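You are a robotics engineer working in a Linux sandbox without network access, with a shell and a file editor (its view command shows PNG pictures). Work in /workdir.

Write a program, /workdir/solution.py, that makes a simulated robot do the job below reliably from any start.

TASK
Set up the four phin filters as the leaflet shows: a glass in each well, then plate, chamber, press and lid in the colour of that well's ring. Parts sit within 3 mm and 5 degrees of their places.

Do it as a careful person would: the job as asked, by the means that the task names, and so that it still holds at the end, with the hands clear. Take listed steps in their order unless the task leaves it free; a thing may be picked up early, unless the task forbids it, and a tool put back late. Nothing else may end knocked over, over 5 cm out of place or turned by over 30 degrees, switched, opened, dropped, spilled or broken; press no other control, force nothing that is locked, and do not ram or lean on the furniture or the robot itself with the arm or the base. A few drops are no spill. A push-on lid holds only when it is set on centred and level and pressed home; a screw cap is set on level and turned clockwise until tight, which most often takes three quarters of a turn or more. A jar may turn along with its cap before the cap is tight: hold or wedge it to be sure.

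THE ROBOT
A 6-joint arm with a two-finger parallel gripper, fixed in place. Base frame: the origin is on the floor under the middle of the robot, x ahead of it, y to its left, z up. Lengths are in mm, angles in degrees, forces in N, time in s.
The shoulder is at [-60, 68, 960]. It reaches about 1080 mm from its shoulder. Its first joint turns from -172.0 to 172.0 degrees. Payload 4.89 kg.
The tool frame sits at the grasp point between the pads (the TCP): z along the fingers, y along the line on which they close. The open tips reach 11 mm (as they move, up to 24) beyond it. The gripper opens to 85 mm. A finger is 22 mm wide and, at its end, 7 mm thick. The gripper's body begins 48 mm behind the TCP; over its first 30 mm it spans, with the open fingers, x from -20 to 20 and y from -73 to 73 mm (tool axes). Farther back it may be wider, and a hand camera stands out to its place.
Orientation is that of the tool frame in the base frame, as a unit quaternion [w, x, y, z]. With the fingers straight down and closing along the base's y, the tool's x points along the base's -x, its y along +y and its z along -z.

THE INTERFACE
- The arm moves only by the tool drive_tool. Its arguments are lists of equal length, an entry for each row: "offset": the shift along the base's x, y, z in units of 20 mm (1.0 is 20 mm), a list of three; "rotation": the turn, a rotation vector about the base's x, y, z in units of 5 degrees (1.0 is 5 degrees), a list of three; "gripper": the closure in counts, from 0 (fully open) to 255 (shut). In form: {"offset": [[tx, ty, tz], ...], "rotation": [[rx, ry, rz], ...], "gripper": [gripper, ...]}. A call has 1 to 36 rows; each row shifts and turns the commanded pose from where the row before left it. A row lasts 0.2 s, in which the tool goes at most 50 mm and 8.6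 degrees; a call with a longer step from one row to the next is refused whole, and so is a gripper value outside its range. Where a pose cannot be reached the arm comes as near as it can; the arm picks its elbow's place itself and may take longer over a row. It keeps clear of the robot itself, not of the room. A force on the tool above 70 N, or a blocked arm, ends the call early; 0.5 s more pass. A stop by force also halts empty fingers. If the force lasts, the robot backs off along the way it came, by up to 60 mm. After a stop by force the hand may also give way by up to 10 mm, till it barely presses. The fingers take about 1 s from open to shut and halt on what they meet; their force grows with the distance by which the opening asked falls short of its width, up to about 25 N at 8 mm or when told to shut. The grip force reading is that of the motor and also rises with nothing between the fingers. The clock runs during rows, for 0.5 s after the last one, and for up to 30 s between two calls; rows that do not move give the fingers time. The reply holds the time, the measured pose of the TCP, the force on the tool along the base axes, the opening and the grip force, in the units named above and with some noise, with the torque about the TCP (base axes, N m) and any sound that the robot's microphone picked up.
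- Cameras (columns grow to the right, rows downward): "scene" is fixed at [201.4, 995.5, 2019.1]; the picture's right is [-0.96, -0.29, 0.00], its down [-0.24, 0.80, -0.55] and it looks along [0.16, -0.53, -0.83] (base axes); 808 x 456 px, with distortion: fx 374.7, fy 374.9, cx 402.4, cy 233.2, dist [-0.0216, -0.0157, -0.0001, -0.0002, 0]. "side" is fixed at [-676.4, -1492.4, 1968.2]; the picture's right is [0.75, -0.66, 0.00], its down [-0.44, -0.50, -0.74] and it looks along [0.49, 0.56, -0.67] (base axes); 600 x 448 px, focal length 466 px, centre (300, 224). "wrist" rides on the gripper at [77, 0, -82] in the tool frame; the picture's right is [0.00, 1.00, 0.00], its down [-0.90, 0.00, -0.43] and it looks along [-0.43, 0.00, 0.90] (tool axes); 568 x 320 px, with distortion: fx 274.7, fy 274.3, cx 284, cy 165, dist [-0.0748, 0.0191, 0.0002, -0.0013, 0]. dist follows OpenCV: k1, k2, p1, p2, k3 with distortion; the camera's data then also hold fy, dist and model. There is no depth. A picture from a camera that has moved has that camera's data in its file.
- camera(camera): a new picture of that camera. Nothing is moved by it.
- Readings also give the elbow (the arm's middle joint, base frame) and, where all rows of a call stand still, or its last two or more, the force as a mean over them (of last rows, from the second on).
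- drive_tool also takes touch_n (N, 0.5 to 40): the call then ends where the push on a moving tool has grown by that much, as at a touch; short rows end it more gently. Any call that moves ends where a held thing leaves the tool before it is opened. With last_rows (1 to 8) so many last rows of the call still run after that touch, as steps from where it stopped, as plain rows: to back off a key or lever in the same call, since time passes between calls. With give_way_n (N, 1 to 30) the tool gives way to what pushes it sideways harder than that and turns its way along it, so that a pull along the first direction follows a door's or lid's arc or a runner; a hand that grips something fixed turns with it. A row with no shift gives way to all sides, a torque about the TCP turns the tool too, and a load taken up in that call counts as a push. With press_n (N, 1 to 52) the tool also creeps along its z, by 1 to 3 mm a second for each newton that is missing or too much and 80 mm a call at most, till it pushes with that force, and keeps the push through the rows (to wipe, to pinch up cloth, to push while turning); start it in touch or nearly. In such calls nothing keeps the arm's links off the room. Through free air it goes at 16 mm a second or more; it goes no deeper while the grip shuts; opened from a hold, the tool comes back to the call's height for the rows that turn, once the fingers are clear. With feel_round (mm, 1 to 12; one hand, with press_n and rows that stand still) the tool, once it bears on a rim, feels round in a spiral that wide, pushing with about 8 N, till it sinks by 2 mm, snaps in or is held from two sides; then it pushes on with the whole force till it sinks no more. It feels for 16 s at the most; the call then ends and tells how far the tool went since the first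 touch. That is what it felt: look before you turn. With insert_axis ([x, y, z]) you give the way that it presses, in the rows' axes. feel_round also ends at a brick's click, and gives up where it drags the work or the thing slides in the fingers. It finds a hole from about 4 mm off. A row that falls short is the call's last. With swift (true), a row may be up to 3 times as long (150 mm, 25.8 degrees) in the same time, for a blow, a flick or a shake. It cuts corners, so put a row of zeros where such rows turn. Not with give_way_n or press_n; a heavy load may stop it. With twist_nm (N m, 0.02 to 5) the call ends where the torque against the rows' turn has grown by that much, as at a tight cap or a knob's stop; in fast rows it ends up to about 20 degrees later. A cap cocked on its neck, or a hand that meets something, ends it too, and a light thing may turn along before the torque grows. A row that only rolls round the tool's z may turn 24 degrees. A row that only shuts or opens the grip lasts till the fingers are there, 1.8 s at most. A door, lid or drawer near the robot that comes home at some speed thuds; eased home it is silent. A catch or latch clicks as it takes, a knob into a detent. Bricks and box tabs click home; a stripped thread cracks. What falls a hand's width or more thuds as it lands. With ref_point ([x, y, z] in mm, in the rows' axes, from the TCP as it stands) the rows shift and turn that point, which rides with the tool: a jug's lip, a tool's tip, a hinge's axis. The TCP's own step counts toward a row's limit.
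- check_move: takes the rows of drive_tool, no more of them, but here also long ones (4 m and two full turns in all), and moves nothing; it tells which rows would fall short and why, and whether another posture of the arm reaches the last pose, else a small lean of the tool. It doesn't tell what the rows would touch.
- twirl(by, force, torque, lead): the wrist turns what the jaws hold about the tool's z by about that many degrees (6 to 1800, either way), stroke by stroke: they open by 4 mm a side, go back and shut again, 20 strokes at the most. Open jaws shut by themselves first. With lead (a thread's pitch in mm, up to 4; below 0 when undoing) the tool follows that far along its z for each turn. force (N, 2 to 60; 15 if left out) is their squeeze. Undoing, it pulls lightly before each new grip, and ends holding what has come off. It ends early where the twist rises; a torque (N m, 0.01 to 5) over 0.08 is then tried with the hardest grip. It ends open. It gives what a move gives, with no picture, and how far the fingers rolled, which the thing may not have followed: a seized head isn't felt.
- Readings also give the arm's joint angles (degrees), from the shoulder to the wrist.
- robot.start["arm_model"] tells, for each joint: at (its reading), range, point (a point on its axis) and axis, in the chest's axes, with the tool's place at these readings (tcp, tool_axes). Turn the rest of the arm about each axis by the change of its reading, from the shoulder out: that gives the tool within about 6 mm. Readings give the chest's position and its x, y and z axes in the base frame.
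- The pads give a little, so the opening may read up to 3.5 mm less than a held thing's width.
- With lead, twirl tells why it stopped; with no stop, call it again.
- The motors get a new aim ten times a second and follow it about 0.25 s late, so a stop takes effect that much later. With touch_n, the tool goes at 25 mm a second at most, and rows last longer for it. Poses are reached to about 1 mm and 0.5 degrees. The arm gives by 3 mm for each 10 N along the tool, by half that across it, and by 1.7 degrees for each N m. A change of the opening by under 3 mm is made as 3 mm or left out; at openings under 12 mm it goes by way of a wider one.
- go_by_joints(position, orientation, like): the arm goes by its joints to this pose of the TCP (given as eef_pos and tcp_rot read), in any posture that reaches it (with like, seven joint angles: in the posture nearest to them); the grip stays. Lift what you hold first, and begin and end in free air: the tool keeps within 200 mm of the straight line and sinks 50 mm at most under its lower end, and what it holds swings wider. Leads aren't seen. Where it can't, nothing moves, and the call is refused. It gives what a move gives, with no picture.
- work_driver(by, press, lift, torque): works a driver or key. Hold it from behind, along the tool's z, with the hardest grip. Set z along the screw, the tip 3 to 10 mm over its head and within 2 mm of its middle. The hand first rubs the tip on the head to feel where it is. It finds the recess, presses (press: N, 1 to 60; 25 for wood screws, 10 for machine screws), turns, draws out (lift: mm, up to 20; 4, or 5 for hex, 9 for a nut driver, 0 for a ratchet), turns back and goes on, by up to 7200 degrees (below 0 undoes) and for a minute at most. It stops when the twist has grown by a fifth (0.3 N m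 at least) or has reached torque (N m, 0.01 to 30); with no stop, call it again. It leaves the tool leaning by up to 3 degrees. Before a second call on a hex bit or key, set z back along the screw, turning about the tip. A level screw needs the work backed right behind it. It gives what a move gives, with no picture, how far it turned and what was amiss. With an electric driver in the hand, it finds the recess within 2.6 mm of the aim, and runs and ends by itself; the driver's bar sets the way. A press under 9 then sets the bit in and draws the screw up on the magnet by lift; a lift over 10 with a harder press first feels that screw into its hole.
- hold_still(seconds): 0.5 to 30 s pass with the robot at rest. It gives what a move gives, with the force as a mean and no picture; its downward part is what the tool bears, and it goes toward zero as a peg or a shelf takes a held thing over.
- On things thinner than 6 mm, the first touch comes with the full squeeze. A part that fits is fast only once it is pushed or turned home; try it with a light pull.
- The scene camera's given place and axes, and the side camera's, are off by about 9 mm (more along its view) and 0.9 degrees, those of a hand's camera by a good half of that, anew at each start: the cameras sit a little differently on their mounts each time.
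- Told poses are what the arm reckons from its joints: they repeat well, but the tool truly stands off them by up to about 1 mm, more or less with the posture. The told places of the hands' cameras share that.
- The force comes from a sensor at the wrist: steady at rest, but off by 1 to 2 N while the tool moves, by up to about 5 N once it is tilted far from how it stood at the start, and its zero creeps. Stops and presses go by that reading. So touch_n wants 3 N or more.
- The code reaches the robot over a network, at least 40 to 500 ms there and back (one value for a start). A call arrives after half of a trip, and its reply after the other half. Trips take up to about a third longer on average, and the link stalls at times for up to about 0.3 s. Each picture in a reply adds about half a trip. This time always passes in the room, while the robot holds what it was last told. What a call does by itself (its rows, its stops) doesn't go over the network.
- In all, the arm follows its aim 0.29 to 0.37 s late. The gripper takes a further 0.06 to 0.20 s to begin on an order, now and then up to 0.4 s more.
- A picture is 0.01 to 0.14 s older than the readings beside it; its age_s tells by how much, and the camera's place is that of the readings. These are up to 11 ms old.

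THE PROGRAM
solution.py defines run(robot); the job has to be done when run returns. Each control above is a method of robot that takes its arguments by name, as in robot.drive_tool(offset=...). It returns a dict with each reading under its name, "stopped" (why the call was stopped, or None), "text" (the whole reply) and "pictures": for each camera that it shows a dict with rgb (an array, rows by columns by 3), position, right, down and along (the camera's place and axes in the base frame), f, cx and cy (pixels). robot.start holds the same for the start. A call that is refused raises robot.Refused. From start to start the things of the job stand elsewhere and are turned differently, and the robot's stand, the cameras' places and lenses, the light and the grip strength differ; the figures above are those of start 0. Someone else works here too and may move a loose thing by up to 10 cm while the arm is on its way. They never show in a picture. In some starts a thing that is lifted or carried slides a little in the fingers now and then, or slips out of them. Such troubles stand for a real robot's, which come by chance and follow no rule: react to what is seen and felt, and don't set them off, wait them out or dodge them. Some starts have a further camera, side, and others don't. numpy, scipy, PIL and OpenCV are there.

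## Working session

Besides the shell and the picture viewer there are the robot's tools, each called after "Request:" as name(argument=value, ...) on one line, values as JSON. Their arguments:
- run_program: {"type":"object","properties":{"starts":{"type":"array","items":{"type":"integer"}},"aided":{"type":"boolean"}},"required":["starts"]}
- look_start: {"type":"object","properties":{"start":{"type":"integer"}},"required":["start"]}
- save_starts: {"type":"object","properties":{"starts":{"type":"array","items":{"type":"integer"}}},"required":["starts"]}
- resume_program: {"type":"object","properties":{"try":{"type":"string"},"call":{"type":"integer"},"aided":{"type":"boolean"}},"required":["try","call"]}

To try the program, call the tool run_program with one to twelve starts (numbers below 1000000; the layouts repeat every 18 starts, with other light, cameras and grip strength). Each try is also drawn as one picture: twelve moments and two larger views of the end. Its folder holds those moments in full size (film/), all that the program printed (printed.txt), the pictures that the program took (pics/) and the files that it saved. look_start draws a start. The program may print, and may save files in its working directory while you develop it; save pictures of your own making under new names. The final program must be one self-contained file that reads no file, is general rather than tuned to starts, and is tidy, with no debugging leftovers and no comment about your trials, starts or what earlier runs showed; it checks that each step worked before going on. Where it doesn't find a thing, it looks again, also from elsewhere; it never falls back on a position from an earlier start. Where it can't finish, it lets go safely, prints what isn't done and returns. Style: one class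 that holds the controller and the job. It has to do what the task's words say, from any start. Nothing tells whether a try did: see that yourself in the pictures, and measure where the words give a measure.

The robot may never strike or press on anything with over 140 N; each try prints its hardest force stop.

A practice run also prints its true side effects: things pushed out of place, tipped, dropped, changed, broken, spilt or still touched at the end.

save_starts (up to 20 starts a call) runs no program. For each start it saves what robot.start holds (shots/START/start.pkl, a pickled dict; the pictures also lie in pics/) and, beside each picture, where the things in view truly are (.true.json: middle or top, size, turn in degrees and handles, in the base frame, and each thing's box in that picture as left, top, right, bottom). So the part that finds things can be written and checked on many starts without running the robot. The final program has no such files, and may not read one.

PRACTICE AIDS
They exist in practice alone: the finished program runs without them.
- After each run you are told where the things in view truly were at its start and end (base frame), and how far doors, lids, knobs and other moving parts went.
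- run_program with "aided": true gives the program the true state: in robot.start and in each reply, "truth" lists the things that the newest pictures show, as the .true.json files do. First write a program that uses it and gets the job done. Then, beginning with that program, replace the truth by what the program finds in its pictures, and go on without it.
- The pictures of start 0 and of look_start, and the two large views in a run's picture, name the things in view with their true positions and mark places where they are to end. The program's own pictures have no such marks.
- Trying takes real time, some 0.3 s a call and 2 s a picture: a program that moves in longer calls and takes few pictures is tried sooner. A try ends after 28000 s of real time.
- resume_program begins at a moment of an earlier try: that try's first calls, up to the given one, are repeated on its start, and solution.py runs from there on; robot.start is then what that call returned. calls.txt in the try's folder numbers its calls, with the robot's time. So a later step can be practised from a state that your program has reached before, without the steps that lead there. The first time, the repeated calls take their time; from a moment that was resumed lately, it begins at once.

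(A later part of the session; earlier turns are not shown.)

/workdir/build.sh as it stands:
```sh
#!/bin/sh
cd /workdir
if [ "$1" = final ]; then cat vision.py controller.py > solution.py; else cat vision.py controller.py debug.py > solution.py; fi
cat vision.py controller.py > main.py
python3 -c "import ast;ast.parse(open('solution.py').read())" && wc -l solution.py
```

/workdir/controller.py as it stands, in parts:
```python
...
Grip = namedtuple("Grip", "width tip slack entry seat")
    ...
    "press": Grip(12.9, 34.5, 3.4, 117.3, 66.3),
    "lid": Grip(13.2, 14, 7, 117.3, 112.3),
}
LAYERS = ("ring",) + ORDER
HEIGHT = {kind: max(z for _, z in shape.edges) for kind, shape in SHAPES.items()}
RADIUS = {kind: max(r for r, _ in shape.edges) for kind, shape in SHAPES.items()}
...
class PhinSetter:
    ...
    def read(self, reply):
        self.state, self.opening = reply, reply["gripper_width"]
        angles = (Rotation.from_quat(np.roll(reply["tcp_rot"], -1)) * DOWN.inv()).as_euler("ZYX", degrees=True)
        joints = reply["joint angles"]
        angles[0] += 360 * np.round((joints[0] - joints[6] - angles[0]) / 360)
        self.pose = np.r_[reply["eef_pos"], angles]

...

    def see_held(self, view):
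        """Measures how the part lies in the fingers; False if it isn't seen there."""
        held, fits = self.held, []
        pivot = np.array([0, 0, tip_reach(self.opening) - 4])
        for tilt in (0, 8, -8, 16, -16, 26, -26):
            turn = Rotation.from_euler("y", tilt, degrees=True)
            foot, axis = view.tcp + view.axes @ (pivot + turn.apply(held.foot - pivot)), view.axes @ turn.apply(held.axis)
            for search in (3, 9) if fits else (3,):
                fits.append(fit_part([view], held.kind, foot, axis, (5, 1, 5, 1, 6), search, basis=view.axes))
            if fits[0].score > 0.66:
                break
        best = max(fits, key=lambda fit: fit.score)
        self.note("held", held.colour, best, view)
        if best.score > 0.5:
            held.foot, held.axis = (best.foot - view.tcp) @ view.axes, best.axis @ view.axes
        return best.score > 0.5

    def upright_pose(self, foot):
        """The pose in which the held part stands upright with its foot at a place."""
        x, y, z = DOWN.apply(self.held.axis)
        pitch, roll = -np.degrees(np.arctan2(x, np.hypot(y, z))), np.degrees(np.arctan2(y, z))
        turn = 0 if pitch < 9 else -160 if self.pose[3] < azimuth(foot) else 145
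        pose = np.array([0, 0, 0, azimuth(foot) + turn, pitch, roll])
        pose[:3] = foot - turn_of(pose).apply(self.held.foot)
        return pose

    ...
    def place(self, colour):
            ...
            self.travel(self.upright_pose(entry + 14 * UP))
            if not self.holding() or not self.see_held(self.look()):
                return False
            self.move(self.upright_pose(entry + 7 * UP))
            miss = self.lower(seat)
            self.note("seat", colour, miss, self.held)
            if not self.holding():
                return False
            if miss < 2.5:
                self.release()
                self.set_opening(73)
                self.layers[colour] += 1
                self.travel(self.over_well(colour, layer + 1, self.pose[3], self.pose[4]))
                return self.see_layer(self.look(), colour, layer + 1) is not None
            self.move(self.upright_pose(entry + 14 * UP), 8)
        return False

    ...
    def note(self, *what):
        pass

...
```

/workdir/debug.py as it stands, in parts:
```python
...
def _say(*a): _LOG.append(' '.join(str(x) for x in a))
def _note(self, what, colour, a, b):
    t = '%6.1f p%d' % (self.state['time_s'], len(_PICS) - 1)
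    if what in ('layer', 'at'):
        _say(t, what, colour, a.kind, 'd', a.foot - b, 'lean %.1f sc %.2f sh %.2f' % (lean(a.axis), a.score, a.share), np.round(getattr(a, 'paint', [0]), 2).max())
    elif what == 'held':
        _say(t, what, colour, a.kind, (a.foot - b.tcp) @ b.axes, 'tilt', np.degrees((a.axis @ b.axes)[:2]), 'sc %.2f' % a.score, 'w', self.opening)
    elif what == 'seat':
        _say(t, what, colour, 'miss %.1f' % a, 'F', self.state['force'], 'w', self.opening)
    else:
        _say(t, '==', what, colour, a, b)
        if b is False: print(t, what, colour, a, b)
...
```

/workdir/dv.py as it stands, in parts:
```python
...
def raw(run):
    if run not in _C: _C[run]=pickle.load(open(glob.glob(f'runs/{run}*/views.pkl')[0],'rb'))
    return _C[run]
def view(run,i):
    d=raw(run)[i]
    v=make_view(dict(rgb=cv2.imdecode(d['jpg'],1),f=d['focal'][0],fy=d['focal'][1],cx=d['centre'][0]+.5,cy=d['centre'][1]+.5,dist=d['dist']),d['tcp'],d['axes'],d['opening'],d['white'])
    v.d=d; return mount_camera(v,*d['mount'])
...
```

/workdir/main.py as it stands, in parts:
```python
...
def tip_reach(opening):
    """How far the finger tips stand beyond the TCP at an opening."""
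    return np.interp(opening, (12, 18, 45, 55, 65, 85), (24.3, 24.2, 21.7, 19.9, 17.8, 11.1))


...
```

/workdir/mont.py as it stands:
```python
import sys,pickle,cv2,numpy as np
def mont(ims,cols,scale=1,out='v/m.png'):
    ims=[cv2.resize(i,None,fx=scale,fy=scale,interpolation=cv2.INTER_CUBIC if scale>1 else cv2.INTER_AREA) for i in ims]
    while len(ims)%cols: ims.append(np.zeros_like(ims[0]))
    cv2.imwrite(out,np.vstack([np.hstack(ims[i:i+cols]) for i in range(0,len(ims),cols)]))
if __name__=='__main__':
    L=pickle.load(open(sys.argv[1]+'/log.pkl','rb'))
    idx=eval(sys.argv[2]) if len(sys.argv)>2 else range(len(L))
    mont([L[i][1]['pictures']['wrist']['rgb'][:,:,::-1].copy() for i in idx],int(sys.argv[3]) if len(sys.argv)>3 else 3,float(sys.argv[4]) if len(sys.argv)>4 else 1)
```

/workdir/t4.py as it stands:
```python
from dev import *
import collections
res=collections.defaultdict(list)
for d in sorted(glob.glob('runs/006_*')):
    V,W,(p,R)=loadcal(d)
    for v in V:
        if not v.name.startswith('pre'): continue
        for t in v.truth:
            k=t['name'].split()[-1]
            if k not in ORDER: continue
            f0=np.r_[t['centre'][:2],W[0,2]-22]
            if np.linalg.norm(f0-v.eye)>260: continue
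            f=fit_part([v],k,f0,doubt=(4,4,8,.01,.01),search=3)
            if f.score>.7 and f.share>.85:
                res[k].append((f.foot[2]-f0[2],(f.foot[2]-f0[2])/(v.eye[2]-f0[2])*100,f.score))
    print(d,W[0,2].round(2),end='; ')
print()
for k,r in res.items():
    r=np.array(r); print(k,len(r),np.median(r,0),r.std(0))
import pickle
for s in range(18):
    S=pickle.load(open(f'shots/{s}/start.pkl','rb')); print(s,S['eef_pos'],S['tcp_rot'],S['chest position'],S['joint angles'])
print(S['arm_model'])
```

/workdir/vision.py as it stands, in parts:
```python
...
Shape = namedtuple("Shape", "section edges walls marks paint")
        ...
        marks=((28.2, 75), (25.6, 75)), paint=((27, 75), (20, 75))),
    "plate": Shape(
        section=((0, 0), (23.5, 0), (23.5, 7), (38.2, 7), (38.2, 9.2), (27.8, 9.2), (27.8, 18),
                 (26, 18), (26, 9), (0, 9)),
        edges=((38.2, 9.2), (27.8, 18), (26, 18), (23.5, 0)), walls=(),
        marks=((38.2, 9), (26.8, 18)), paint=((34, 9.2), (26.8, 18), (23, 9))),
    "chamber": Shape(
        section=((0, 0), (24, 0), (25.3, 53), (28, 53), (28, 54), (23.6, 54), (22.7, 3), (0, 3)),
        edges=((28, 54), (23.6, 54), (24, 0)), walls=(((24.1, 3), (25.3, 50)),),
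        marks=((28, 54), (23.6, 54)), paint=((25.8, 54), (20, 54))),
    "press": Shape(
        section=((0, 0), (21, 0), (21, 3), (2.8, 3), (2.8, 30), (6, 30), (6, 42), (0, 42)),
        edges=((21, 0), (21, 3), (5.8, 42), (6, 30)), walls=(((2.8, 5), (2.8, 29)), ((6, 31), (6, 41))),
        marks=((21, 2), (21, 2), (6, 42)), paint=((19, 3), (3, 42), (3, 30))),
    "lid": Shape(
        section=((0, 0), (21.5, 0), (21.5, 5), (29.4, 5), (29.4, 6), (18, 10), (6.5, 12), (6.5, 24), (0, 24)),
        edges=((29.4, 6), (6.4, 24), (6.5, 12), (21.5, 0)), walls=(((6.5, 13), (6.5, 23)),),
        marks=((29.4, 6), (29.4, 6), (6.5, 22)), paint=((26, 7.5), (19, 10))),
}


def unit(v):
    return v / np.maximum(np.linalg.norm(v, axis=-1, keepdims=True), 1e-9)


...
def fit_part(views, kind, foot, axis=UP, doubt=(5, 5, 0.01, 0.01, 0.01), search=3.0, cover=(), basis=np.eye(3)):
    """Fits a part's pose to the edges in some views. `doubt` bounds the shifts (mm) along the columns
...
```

View /workdir/v/m.png

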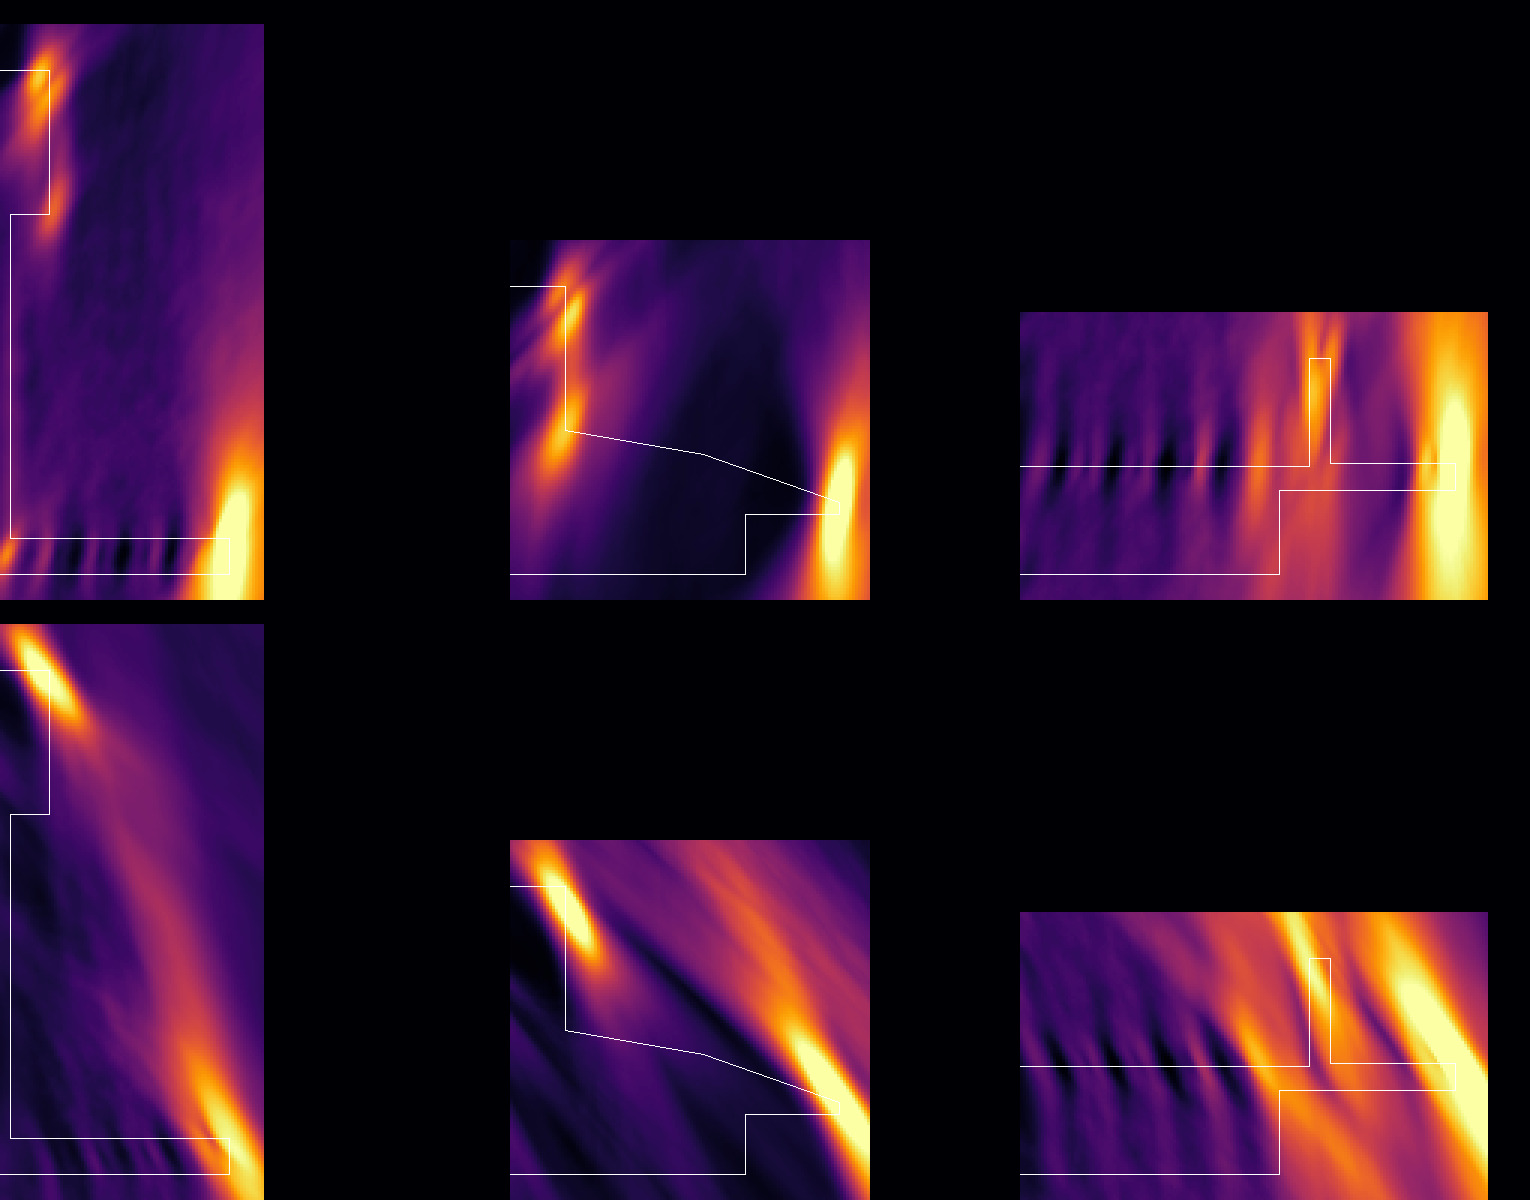

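```bash
cd /workdir && python3 - <<'E'
s=open('vision.py').read()
a=s.index('    "plate": Shape('); b=s.index('def unit(')
s=s[:a]+'''    "plate": Shape(
        section=((0, 0), (23.5, 0), (23.5, 7), (38.2, 7), (38.2, 9.3), (27.8, 9.3), (27.8, 18),
                 (26.2, 18), (26.2, 9), (0, 9)),
        edges=((38.2, 9.3), (27.8, 18), (26.1, 17.3), (22, 9.3), (23.5, 0)), walls=(),
        marks=((38.2, 9.3), (26.6, 17)), paint=((34, 9.3), (26.8, 18), (23, 9))),
    "chamber": Shape(
        section=((0, 0), (24, 0), (25.3, 53), (28, 53), (28, 54), (23.6, 54), (22.7, 3), (0, 3)),
        edges=((28, 54), (23.6, 54), (24, 0)), walls=(((24.1, 3), (25.3, 50)),),
        marks=((28, 54), (23.6, 54)), paint=((25.8, 54), (20, 54))),
    "press": Shape(
        section=((0, 0), (21, 0), (21, 2.7), (2.7, 2.7), (2.7, 30), (6.3, 30), (6.3, 40), (5.3, 42), (0, 42)),
        edges=((21, 2.7), (5.3, 41.7), (6.3, 30.3)), walls=(((2.7, 5), (2.7, 29)), ((6.3, 31), (6.3, 40))),
        marks=((21, 2.7), (21, 2.7), (5.3, 41.7)), paint=((19, 3), (3, 42), (3, 30))),
    "lid": Shape(
        section=((0, 0), (21.5, 0), (21.5, 5), (29.3, 5), (29.3, 6.2), (18, 10), (6.5, 12), (6.9, 21.9),
                 (4, 23.5), (0, 24)),
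        edges=((29.3, 6.2), (6.9, 21.9), (6.5, 12), (21.5, 0)), walls=(((6.6, 13), (6.9, 21)),),
        marks=((29.3, 6.2), (29.3, 6.2), (6.9, 21.9)), paint=((26, 7.5), (19, 10))),
}


'''+s[b:]
open('vision.py','w').write(s)
E
./build.sh; cat > t7.py <<'E'
from dv import *
run=sys.argv[1]
R=raw(run); ref=None
for i,d in enumerate(R):
    h=d['held']
    if not h: ref=None; continue
    if h['kind'] not in sys.argv[2:]: continue
    if ref is None: ref=h
    v=view(run,i); out='%d %s %s ref %s %s |'%(i,h['kind'],h['colour'],ref['foot'],np.degrees(ref['axis'][:1]))
    for doubt,se in (((.5,.5,.5,.5,.5),1),((5,1,5,1,6),3)):
        f=fit_part([v],h['kind'],v.tcp+v.axes@ref['foot'],v.axes@ref['axis'],doubt,se,basis=v.axes)
        out+=' d%s t%s %.2f |'%(((f.foot-v.tcp)@v.axes-ref['foot']).round(1),np.degrees((f.axis@v.axes-ref['axis'])[:2]).round(1),f.score)
    print(out)
E
python3 t7.py 008 press lid plate; python3 t4.py | head -6
```

```text
929 solution.py
33 plate red ref [-10.02  -0.    31.67] [23.49] | d[-0.1 -0.   0.2] t[ 0.1 -0.3] 0.68 | d[-0.1  0.   0.2] t[ 0.2 -0.6] 0.68 |
34 plate red ref [-10.02  -0.    31.67] [23.49] | d[ 0.1 -0.  -0.1] t[-0.1 -0.4] 0.71 | d[ 0.2  0.  -0.2] t[-0.2 -0.7] 0.71 |
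38 plate gold ref [ 2.51  0.   30.25] [-4.91] | d[-0.2 -0.2  0. ] t[-0.1  0.3] 0.70 | d[-0.2 -0.2  0. ] t[-0.1  0.6] 0.70 |
39 plate gold ref [ 2.51  0.   30.25] [-4.91] | d[-0.2 -0.2 -0.1] t[-0.   0.6] 0.67 | d[-0.3 -0.3  0.1] t[0.1 0.9] 0.68 |
43 plate green ref [ 4.07  0.   31.55] [-9.63] | d[ 0.1 -0.2 -0.3] t[0.2 0.3] 0.66 | d[ 0.2 -0.2 -0.4] t[0.2 0.4] 0.66 |
44 plate green ref [ 4.07  0.   31.55] [-9.63] | d[ 0.2 -0.2 -0.3] t[0.1 0.2] 0.62 | d[ 0.4 -0.1 -0.7] t[-0.2  0.3] 0.63 |
48 plate blue ref [-0.36 -0.   30.84] [0.06] | d[ 0.2 -0.2 -0.4] t[0.1 0.5] 0.71 | d[ 0.3 -0.2 -0.5] t[0.1 0.7] 0.72 |
49 plate blue ref [-0.36 -0.   30.84] [0.06] | d[ 0.4 -0.1 -0.5] t[-0.1  0.1] 0.70 | d[ 0.5 -0.1 -0.8] t[-0.3  0.1] 0.70 |
73 press red ref [ 0.16  0.   59.41] [0.22] | d[ 0.2 -0.1 -0.4] t[-0.2  0.1] 0.71 | d[ 0.9 -0.2 -3.5] t[1.8 0.3] 0.74 |
74 press red ref [ 0.16  0.   59.41] [0.22] | d[ 0.7  0.1 -0.4] t[-0.7 -0.1] 0.68 | d[ 1.2  0.1 -1.7] t[-0.3 -0.2] 0.70 |
78 press gold ref [ 4.31  0.   60.19] [-4.97] | d[ 0.4  0.2 -0.6] t[-0.4 -0.3] 0.73 | d[ 0.8  0.1 -2.5] t[0.8 0. ] 0.77 |
79 press gold ref [ 4.31  0.   60.19] [-4.97] | d[ 0.5  0.2 -0.6] t[-0.5 -0.3] 0.65 | d[ 1.6  0.  -3.4] t[0.6 0.1] 0.71 |
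83 press green ref [-21.46   0.    54.52] [25.93] | d[ 0.2 -0.3 -0.5] t[-0.4  0.3] 0.63 | d[ 1.6 -0.2 -2.7] t[-0.3  0.4] 0.71 |
86 press green ref [-0.59 -0.   59.82] [-0.18] | d[ 0.3 -0.5 -0.2] t[-0.1  0.5] 0.70 | d[ 1.3 -0.6 -0.8] t[-1.1  0.6] 0.75 |
87 press green ref [-0.59 -0.   59.82] [-0.18] | d[ 0.5 -0.6 -0.3] t[-0.4  0.6] 0.64 | d[ 1.4 -0.7 -3.2] t[1.2 0.8] 0.68 |
91 press blue ref [ 0.5  -0.   59.27] [-0.13] | d[ 0.2 -0.8 -0.5] t[-0.2  0.8] 0.72 | d[ 0.5 -0.8 -2.7] t[1.5 1. ] 0.80 |
92 press blue ref [ 0.5  -0.   59.27] [-0.13] | d[ 0.3 -0.7 -0.4] t[-0.3  0.7] 0.70 | d[ 1.  -0.8 -3.3] t[1.5 1. ] 0.78 |
93 press blue ref [ 0.5  -0.   59.27] [-0.13] | d[-1.8 -0.7 -0. ] t[1.2 0.6] 0.67 | d[-1.7 -0.7 -3. ] t[5. 1.] 0.81 |
94 press blue ref [ 0.5  -0.   59.27] [-0.13] | d[-1.3 -0.4 -0.1] t[0.9 0.5] 0.60 | d[-1.3 -0.7 -3.4] t[4.8 1. ] 0.76 |
95 press blue ref [ 0.5  -0.   59.27] [-0.13] | d[-0.3 -0.4 -0.5] t[-0.2  0.2] 0.36 | d[-4.2 -1.  -3.6] t[8.8 1.5] 0.76 |
96 press blue ref [ 0.5  -0.   59.27] [-0.13] | d[ 0.4 -1.4 -0. ] t[-0.2  0.4] 0.46 | d[ 1.9 -1.6 -6.2] t[3.3 2. ] 0.64 |
97 press blue ref [ 0.5  -0.   59.27] [-0.13] | d[-0.6 -0.5 -0.4] t[-0.   0.3] 0.35 | d[ 0.1 -0.5 -0.7] t[-1.2  0.5] 0.35 |
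98 press blue ref [ 0.5  -0.   59.27] [-0.13] | d[ 0.5 -1.3  0.2] t[-0.   0.6] 0.46 | d[ 1.8 -1.6 -4.5] t[1.  1.9] 0.63 |
99 press blue ref [ 0.5  -0.   59.27] [-0.13] | d[-0.4 -0.3 -0.3] t[-0.1  0.2] 0.28 | d[ 2.   0.1 -3.9] t[-0.5  0. ] 0.30 |
100 press blue ref [ 0.5  -0.   59.27] [-0.13] | d[-2.2 -0.3  0. ] t[1.3 0.1] 0.57 | d[-1.9 -0.2 -3.6] t[5.2 0.1] 0.64 |
104 lid red ref [ 4.84 -0.   38.7 ] [-10.07] | d[-0.1 -0.1 -0.9] t[0.2 0.2] 0.81 | d[ 0.1 -0.1 -1.2] t[0.3 0.4] 0.82 |
105 lid red ref [ 4.84 -0.   38.7 ] [-10.07] | d[-0.4 -0.2 -0.6] t[0.4 0.4] 0.78 | d[-0.4 -0.2 -0.7] t[0.9 0.8] 0.81 |
109 lid gold ref [ 0.63 -0.   38.01] [-0.25] | d[ 0.  -0.3 -0. ] t[0.2 0.3] 0.81 | d[-0.  -0.4 -0. ] t[0.4 0.5] 0.83 |
110 lid gold ref [ 0.63 -0.   38.01] [-0.25] | d[-0.1 -0.3  0.1] t[0.1 0.3] 0.84 | d[-0.2 -0.3  0.1] t[0.3 0.6] 0.85 |
114 lid green ref [ 0.24 -0.   38.2 ] [-0.22] | d[ 0.1 -0.3 -0.1] t[0.2 0.3] 0.78 | d[ 0.1 -0.3 -0.1] t[0.4 0.7] 0.79 |
115 lid green ref [ 0.24 -0.   38.2 ] [-0.22] | d[-0.  -0.3 -0. ] t[0.2 0.2] 0.79 | d[-0.1 -0.3 -0. ] t[0.4 0.4] 0.79 |
119 lid blue ref [ 0.09  0.   38.45] [-0.11] | d[ 0.  -0.3 -0.2] t[0.3 0.3] 0.77 | d[ 0.  -0.3 -0.2] t[0.5 0.5] 0.79 |
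120 lid blue ref [ 0.09  0.   38.45] [-0.11] | d[ 0.1 -0.3 -0.1] t[0.2 0.2] 0.81 | d[ 0.1 -0.3 -0.2] t[0.3 0.3] 0.81 |
runs/006_start19 755.82; runs/006_start22 755.46; runs/006_start24 755.81; runs/006_start26 757.24; runs/006_start27 756.59; runs/006_start30 755.92; runs/006_start31 756.32; runs/006_start33 756.13; runs/006_start35 756.37; 
glass 44 [-0.02 -0.01  0.8 ] [0.25 0.12 0.04]
chamber 9 [0.59 0.32 0.89] [0.18 0.1  0.04]
lid 19 [0.39 0.25 0.93] [0.24 0.16 0.02]
press 47 [0.3  0.18 0.81] [1.37 0.72 0.05]
plate 29 [0.13 0.08 0.8 ] [0.82 0.42 0.06]
```

```bash
cd /workdir && python3 - <<'E'
s=open('/workdir/controller.py').read()
a=s.index('    def see_held('); b=s.index('    def upright_pose(')
s=s[:a]+'''    def see_held(self, view):
        """Measures how the part lies in the fingers; False if it isn't seen there."""
        held = self.held
        pivot = np.array([0, 0, tip_reach(self.opening) - 4])

        def fit(tilt, doubt, search):
            turn = Rotation.from_euler("y", tilt, degrees=True)
            foot, axis = pivot + turn.apply(held.foot - pivot), turn.apply(held.axis)
            return fit_part([view], held.kind, view.tcp + view.axes @ foot, view.axes @ axis, doubt, search,
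                            basis=view.axes)

        best = unmoved = fit(0, (0.4,) * 5, 1)
        for tilt, search in ((0, 3), (0, 9), (8, 9), (-8, 9), (16, 9), (-16, 9), (26, 9), (-26, 9)):
            slid = fit(tilt, (4, 0.7, 4, 0.7, 5), search)
            if slid.score > max(unmoved.score + 0.1, best.score):
                best = slid
        self.note("held", held.colour, best, view)
        if best.score > 0.5:
            held.foot, held.axis = (best.foot - view.tcp) @ view.axes, best.axis @ view.axes
        return best.score > 0.5

'''+s[b:]
s=s.replace('Grip(13.2, 14, 7, 117.3, 112.3)','Grip(13.6, 14, 7, 117.3, 111.2)')
s=s.replace("if miss < 2.5:","if miss < min((grip.entry - grip.seat) / 2, 6):")
s=s.replace("HEIGHT = {kind: max(z for _, z in shape.edges)","HEIGHT = {kind: max(z for _, z in shape.edges + shape.section)")
open('/workdir/controller.py','w').write(s)
s=open('/workdir/debug.py').read()
s=s.replace("""'w', self.opening)
    elif what == 'seat':""","""'w', self.opening, 'moved %.1f %.1f' % (np.linalg.norm((a.foot - b.tcp) @ b.axes - self.held.foot), np.degrees(np.linalg.norm(a.axis @ b.axes - self.held.axis))), _truth(self, a))
    elif what == 'seat':""")
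s=s.replace("def _note(","""def _truth(self, a):
    mid = a.foot + a.axis * HEIGHT[a.kind] / 2
    T = [np.array(t['centre']) - mid for t in self.state.get('truth') or [] if a.kind in t['name']]
    T = [t for t in T if np.linalg.norm(t) < 25]
    return 'true %s' % T[0] if T else ''
def _note(""")
open('/workdir/debug.py','w').write(s)
E
./build.sh
```

```text
938 solution.py
```

Request:
run_program(starts=[1,2,3,4,5,6], aided=true)

```text
start 1: the program ran to its end; ended at 887 s after 444 calls; force stops 0; side effects: none; picture: runs/009_start1/film.png
truly, at the start (base frame, mm): phin carrier middle [588.0, 418.0, 743.0], turned -84.0 degrees; phin glass middle [612.0, 222.0, 772.0], turned -92.0 degrees; red phin plate middle [613.0, 750.0, 743.0], turned -90.0 degrees; red phin chamber middle [460.0, 130.0, 761.0], turned -92.0 degrees; red phin press middle [540.0, 600.0, 755.0], turned -90.0 degrees; red phin lid middle [392.0, 798.0, 746.0], turned -90.0 degrees; phin glass middle [608.0, 124.0, 772.0], turned -92.0 degrees; gold phin plate middle [613.0, 650.0, 743.0], turned -90.0 degrees; gold phin chamber middle [536.0, 176.0, 761.0], turned -92.0 degrees; gold phin press middle [540.0, 700.0, 755.0], turned -90.0 degrees; gold phin lid middle [384.0, 84.0, 746.0], turned -92.0 degrees; phin glass middle [604.0, 26.0, 772.0], turned -92.0 degrees; blue phin plate middle [467.0, 650.0, 743.0], turned -90.0 degrees; blue phin chamber middle [456.0, 32.0, 761.0], turned -92.0 degrees; blue phin press middle [392.0, 700.0, 755.0], turned -90.0 degrees; blue phin lid middle [388.0, 182.0, 746.0], turned -92.0 degrees
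truly, at the end (base frame, mm): phin carrier middle [588.0, 418.0, 743.0], turned -84.0 degrees; phin glass middle [543.0, 361.0, 780.0], turned -78.0 degrees; red phin plate middle [634.0, 476.0, 819.0], turned -104.0 degrees; red phin chamber middle [634.0, 476.0, 846.0], turned -71.0 degrees; red phin press middle [634.0, 477.0, 843.0], turned -92.0 degrees; red phin lid middle [634.0, 475.0, 879.0], turned -118.0 degrees; phin glass middle [646.0, 372.0, 780.0], turned -72.0 degrees; gold phin plate middle [646.0, 372.0, 819.0], turned -104.0 degrees; gold phin chamber middle [646.0, 372.0, 846.0], turned -80.0 degrees; gold phin press middle [647.0, 373.0, 843.0], turned -113.0 degrees; gold phin lid middle [645.0, 372.0, 879.0], turned -74.0 degrees; phin glass middle [530.0, 465.0, 780.0], turned -54.0 degrees; blue phin plate middle [530.0, 465.0, 819.0], turned -103.0 degrees; blue phin chamber middle [530.0, 465.0, 846.0], turned -53.0 degrees; blue phin press middle [530.0, 465.0, 843.0], turned -110.0 degrees; blue phin lid middle [530.0, 464.0, 879.0], turned -84.0 degrees
layers {'red': 5, 'gold': 5, 'green': 5, 'blue': 5} sim 887 real 426 pics 115

start 2: the program ran to its end; ended at 845 s after 427 calls; force stops 0; side effects: none; picture: runs/009_start2/film.png
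truly, at the start (base frame, mm): phin carrier middle [524.0, 370.0, 743.0], turned -94.0 degrees; phin glass middle [608.0, 166.0, 772.0], turned -93.0 degrees; red phin plate middle [614.0, 691.0, 743.0], turned -91.0 degrees; red phin chamber middle [455.0, 76.0, 761.0], turned -93.0 degrees; red phin press middle [537.0, 543.0, 755.0], turned -91.0 degrees; red phin lid middle [394.0, 744.0, 746.0], turned -91.0 degrees; phin glass middle [603.0, 68.0, 772.0], turned -93.0 degrees; gold phin plate middle [612.0, 591.0, 743.0], turned -91.0 degrees; gold phin chamber middle [531.0, 121.0, 761.0], turned -93.0 degrees; gold phin press middle [540.0, 643.0, 755.0], turned -91.0 degrees; gold phin lid middle [379.0, 31.0, 746.0], turned -93.0 degrees; phin glass middle [598.0, -29.0, 772.0], turned -93.0 degrees; blue phin plate middle [466.0, 595.0, 743.0], turned -91.0 degrees; blue phin chamber middle [450.0, -22.0, 761.0], turned -93.0 degrees; blue phin press middle [392.0, 646.0, 755.0], turned -91.0 degrees; blue phin lid middle [384.0, 129.0, 746.0], turned -93.0 degrees
truly, at the end (base frame, mm): phin carrier middle [524.0, 370.0, 743.0], turned -94.0 degrees; phin glass middle [468.0, 322.0, 780.0], turned -71.0 degrees; red phin plate middle [580.0, 418.0, 819.0], turned -104.0 degrees; red phin chamber middle [580.0, 418.0, 846.0], turned -65.0 degrees; red phin press middle [580.0, 419.0, 843.0], turned -71.0 degrees; red phin lid middle [579.0, 418.0, 879.0], turned -118.0 degrees; phin glass middle [572.0, 315.0, 780.0], turned -69.0 degrees; gold phin plate middle [573.0, 314.0, 819.0], turned -106.0 degrees; gold phin chamber middle [573.0, 314.0, 846.0], turned -76.0 degrees; gold phin press middle [573.0, 314.0, 843.0], turned -113.0 degrees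; gold phin lid middle [572.0, 314.0, 879.0], turned -67.0 degrees; phin glass middle [475.0, 425.0, 780.0], turned -45.0 degrees; blue phin plate middle [475.0, 425.0, 819.0], turned -101.0 degrees; blue phin chamber middle [475.0, 426.0, 846.0], turned -45.0 degrees; blue phin press middle [476.0, 427.0, 843.0], turned -109.0 degrees; blue phin lid middle [475.0, 425.0, 879.0], turned -69.0 degrees
layers {'red': 5, 'gold': 5, 'green': 5, 'blue': 5} sim 845 real 410 pics 111

start 3: the program ran to its end; ended at 1102 s after 452 calls; force stops 0; side effects: none; picture: runs/009_start3/film.png
truly, at the start (base frame, mm): phin carrier middle [531.0, 466.0, 743.0], turned -93.0 degrees; phin glass middle [618.0, 270.0, 772.0], turned -89.0 degrees; red phin plate middle [630.0, 786.0, 743.0], turned -96.0 degrees; red phin chamber middle [473.0, 169.0, 761.0], turned -89.0 degrees; red phin press middle [543.0, 643.0, 755.0], turned -96.0 degrees; red phin lid middle [415.0, 855.0, 746.0], turned -96.0 degrees; phin glass middle [621.0, 172.0, 772.0], turned -89.0 degrees; gold phin plate middle [620.0, 686.0, 743.0], turned -96.0 degrees; gold phin chamber middle [545.0, 219.0, 761.0], turned -89.0 degrees; gold phin press middle [552.0, 743.0, 755.0], turned -96.0 degrees; gold phin lid middle [400.0, 118.0, 746.0], turned -89.0 degrees; phin glass middle [623.0, 74.0, 772.0], turned -89.0 degrees; blue phin plate middle [475.0, 700.0, 743.0], turned -96.0 degrees; blue phin chamber middle [475.0, 71.0, 761.0], turned -89.0 degrees; blue phin press middle [405.0, 757.0, 755.0], turned -96.0 degrees; blue phin lid middle [397.0, 216.0, 746.0], turned -89.0 degrees
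truly, at the end (base frame, mm): phin carrier middle [531.0, 466.0, 743.0], turned -93.0 degrees; phin glass middle [481.0, 520.0, 780.0], turned -59.0 degrees; red phin plate middle [586.0, 515.0, 819.0], turned -105.0 degrees; red phin chamber middle [586.0, 515.0, 846.0], turned -66.0 degrees; red phin press middle [587.0, 515.0, 843.0], turned -65.0 degrees; red phin lid middle [586.0, 514.0, 879.0], turned -120.0 degrees; phin glass middle [580.0, 411.0, 780.0], turned -67.0 degrees; gold phin plate middle [580.0, 411.0, 819.0], turned -109.0 degrees; gold phin chamber middle [580.0, 411.0, 846.0], turned -75.0 degrees; gold phin press middle [581.0, 411.0, 843.0], turned -115.0 degrees; gold phin lid middle [580.0, 410.0, 879.0], turned -68.0 degrees; phin glass middle [475.0, 416.0, 780.0], turned -57.0 degrees; blue phin plate middle [482.0, 520.0, 819.0], turned -104.0 degrees; blue phin chamber middle [482.0, 521.0, 846.0], turned -47.0 degrees; blue phin press middle [483.0, 521.0, 843.0], turned -110.0 degrees; blue phin lid middle [481.0, 520.0, 879.0], turned -74.0 degrees
layers {'red': 5, 'gold': 5, 'green': 5, 'blue': 5} sim 1102 real 485 pics 119

start 4: the program ran to its end; ended at 926 s after 443 calls; force stops 0; side effects: none; picture: runs/009_start4/film.png
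truly, at the start (base frame, mm): phin carrier middle [583.0, 429.0, 743.0], turned -87.0 degrees; phin glass middle [671.0, 227.0, 772.0], turned -91.0 degrees; red phin plate middle [658.0, 745.0, 743.0], turned -95.0 degrees; red phin chamber middle [520.0, 133.0, 761.0], turned -91.0 degrees; red phin press middle [573.0, 601.0, 755.0], turned -95.0 degrees; red phin lid middle [441.0, 810.0, 746.0], turned -95.0 degrees; phin glass middle [668.0, 129.0, 772.0], turned -91.0 degrees; gold phin plate middle [650.0, 646.0, 743.0], turned -95.0 degrees; gold phin chamber middle [596.0, 180.0, 761.0], turned -91.0 degrees; gold phin press middle [581.0, 701.0, 755.0], turned -95.0 degrees; gold phin lid middle [445.0, 86.0, 746.0], turned -91.0 degrees; phin glass middle [666.0, 31.0, 772.0], turned -91.0 degrees; blue phin plate middle [504.0, 657.0, 743.0], turned -95.0 degrees; blue phin chamber middle [518.0, 35.0, 761.0], turned -91.0 degrees; blue phin press middle [433.0, 713.0, 755.0], turned -95.0 degrees; blue phin lid middle [448.0, 184.0, 746.0], turned -91.0 degrees
truly, at the end (base frame, mm): phin carrier middle [583.0, 429.0, 743.0], turned -87.0 degrees; phin glass middle [534.0, 375.0, 780.0], turned -74.0 degrees; red phin plate middle [632.0, 485.0, 819.0], turned -116.0 degrees; red phin chamber middle [631.0, 485.0, 846.0], turned -67.0 degrees; red phin press middle [631.0, 485.0, 843.0], turned -73.0 degrees; red phin lid middle [631.0, 484.0, 879.0], turned -119.0 degrees; phin glass middle [638.0, 380.0, 780.0], turned -70.0 degrees; gold phin plate middle [638.0, 380.0, 819.0], turned -108.0 degrees; gold phin chamber middle [638.0, 381.0, 846.0], turned -77.0 degrees; gold phin press middle [638.0, 381.0, 843.0], turned -115.0 degrees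; gold phin lid middle [638.0, 380.0, 879.0], turned -71.0 degrees; phin glass middle [528.0, 479.0, 780.0], turned -48.0 degrees; blue phin plate middle [528.0, 479.0, 819.0], turned -105.0 degrees; blue phin chamber middle [528.0, 480.0, 846.0], turned -50.0 degrees; blue phin press middle [528.0, 480.0, 843.0], turned -112.0 degrees; blue phin lid middle [528.0, 479.0, 879.0], turned -71.0 degrees
layers {'red': 5, 'gold': 5, 'green': 5, 'blue': 5} sim 926 real 441 pics 115

start 5: the program ran to its end; ended at 892 s after 439 calls; force stops 0; side effects: none; picture: runs/009_start5/film.png
truly, at the start (base frame, mm): phin carrier middle [559.0, 362.0, 743.0], turned 88.0 degrees; phin glass middle [675.0, 176.0, 772.0], turned -93.0 degrees; red phin plate middle [675.0, 680.0, 743.0], turned -97.0 degrees; red phin chamber middle [522.0, 86.0, 761.0], turned -93.0 degrees; red phin press middle [585.0, 540.0, 755.0], turned -97.0 degrees; red phin lid middle [461.0, 753.0, 746.0], turned -97.0 degrees; phin glass middle [670.0, 78.0, 772.0], turned -93.0 degrees; gold phin plate middle [663.0, 581.0, 743.0], turned -97.0 degrees; gold phin chamber middle [599.0, 131.0, 761.0], turned -93.0 degrees; gold phin press middle [597.0, 639.0, 755.0], turned -97.0 degrees; gold phin lid middle [446.0, 41.0, 746.0], turned -93.0 degrees; phin glass middle [665.0, -20.0, 772.0], turned -93.0 degrees; blue phin plate middle [518.0, 598.0, 743.0], turned -97.0 degrees; blue phin chamber middle [517.0, -12.0, 761.0], turned -93.0 degrees; blue phin press middle [450.0, 656.0, 755.0], turned -97.0 degrees; blue phin lid middle [451.0, 139.0, 746.0], turned -93.0 degrees
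truly, at the end (base frame, mm): phin carrier middle [559.0, 362.0, 743.0], turned 88.0 degrees; phin glass middle [609.0, 308.0, 780.0], turned -79.0 degrees; red phin plate middle [505.0, 311.0, 819.0], turned -110.0 degrees; red phin chamber middle [505.0, 312.0, 846.0], turned -68.0 degrees; red phin press middle [506.0, 312.0, 843.0], turned -117.0 degrees; red phin lid middle [505.0, 311.0, 879.0], turned -124.0 degrees; phin glass middle [508.0, 415.0, 780.0], turned -58.0 degrees; gold phin plate middle [508.0, 415.0, 819.0], turned -97.0 degrees; gold phin chamber middle [509.0, 416.0, 846.0], turned -64.0 degrees; gold phin press middle [509.0, 416.0, 843.0], turned -104.0 degrees; gold phin lid middle [508.0, 415.0, 879.0], turned -57.0 degrees; phin glass middle [612.0, 413.0, 780.0], turned -54.0 degrees; blue phin plate middle [609.0, 308.0, 819.0], turned -119.0 degrees; blue phin chamber middle [610.0, 309.0, 846.0], turned -62.0 degrees; blue phin press middle [610.0, 309.0, 843.0], turned -126.0 degrees; blue phin lid middle [609.0, 309.0, 879.0], turned -83.0 degrees
layers {'red': 5, 'gold': 5, 'green': 5, 'blue': 5} sim 892 real 430 pics 116

start 6: the program ran to its end; ended at 790 s after 300 calls; force stops 0; side effects: none; picture: runs/009_start6/film.png
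truly, at the start (base frame, mm): phin carrier middle [623.0, 410.0, 743.0], turned 97.0 degrees; phin glass middle [657.0, 222.0, 772.0], turned -90.0 degrees; red phin plate middle [663.0, 750.0, 743.0], turned -90.0 degrees; red phin chamber middle [510.0, 124.0, 761.0], turned -90.0 degrees; red phin press middle [590.0, 600.0, 755.0], turned -90.0 degrees; red phin lid middle [442.0, 798.0, 746.0], turned -90.0 degrees; phin glass middle [658.0, 124.0, 772.0], turned -90.0 degrees; gold phin plate middle [663.0, 650.0, 743.0], turned -90.0 degrees; gold phin chamber middle [583.0, 173.0, 761.0], turned -90.0 degrees; gold phin press middle [589.0, 728.0, 755.0], turned 89.0 degrees; gold phin lid middle [436.0, 75.0, 746.0], turned -90.0 degrees; phin glass middle [658.0, 26.0, 772.0], turned -90.0 degrees; blue phin plate middle [517.0, 650.0, 743.0], turned -90.0 degrees; blue phin chamber middle [510.0, 26.0, 761.0], turned -90.0 degrees; blue phin press middle [442.0, 700.0, 755.0], turned -90.0 degrees; blue phin lid middle [435.0, 173.0, 746.0], turned -90.0 degrees
truly, at the end (base frame, mm): phin carrier middle [623.0, 410.0, 743.0], turned 97.0 degrees; phin glass middle [588.0, 241.0, 764.0], turned 98.0 degrees; red phin plate middle [578.0, 352.0, 819.0], turned -112.0 degrees; red phin chamber middle [578.0, 352.0, 846.0], turned -71.0 degrees; red phin press middle [578.0, 353.0, 843.0], turned -104.0 degrees; red phin lid middle [578.0, 352.0, 879.0], turned -121.0 degrees; phin glass middle [573.0, 467.0, 779.0], turned -163.0 degrees; gold phin plate middle [663.0, 650.0, 743.0], turned -90.0 degrees; gold phin chamber middle [583.0, 173.0, 761.0], turned -89.0 degrees; gold phin press middle [589.0, 728.0, 755.0], turned 89.0 degrees; gold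 phin lid middle [436.0, 75.0, 746.0], turned -90.0 degrees; phin glass middle [668.0, 468.0, 780.0], turned -58.0 degrees; blue phin plate middle [517.0, 650.0, 743.0], turned -90.0 degrees; blue phin chamber middle [510.0, 26.0, 761.0], turned -90.0 degrees; blue phin press middle [442.0, 700.0, 755.0], turned -90.0 degrees; blue phin lid middle [435.0, 173.0, 746.0], turned -90.0 degrees
 162.4 STOP stopped in row 13: the held thing left the tool; the commanded pose is now the measured one [633.5 299.9 912.4  26.3  -0.2  -0.1] w 0.0 F [-0.3, 0.3, 0.1]
 162.4 p18 install gold 0 False
 348.6 p44 install blue 0 False
layers {'red': 5, 'gold': 0, 'green': 5, 'blue': 0} sim 790 real 393 pics 88
```

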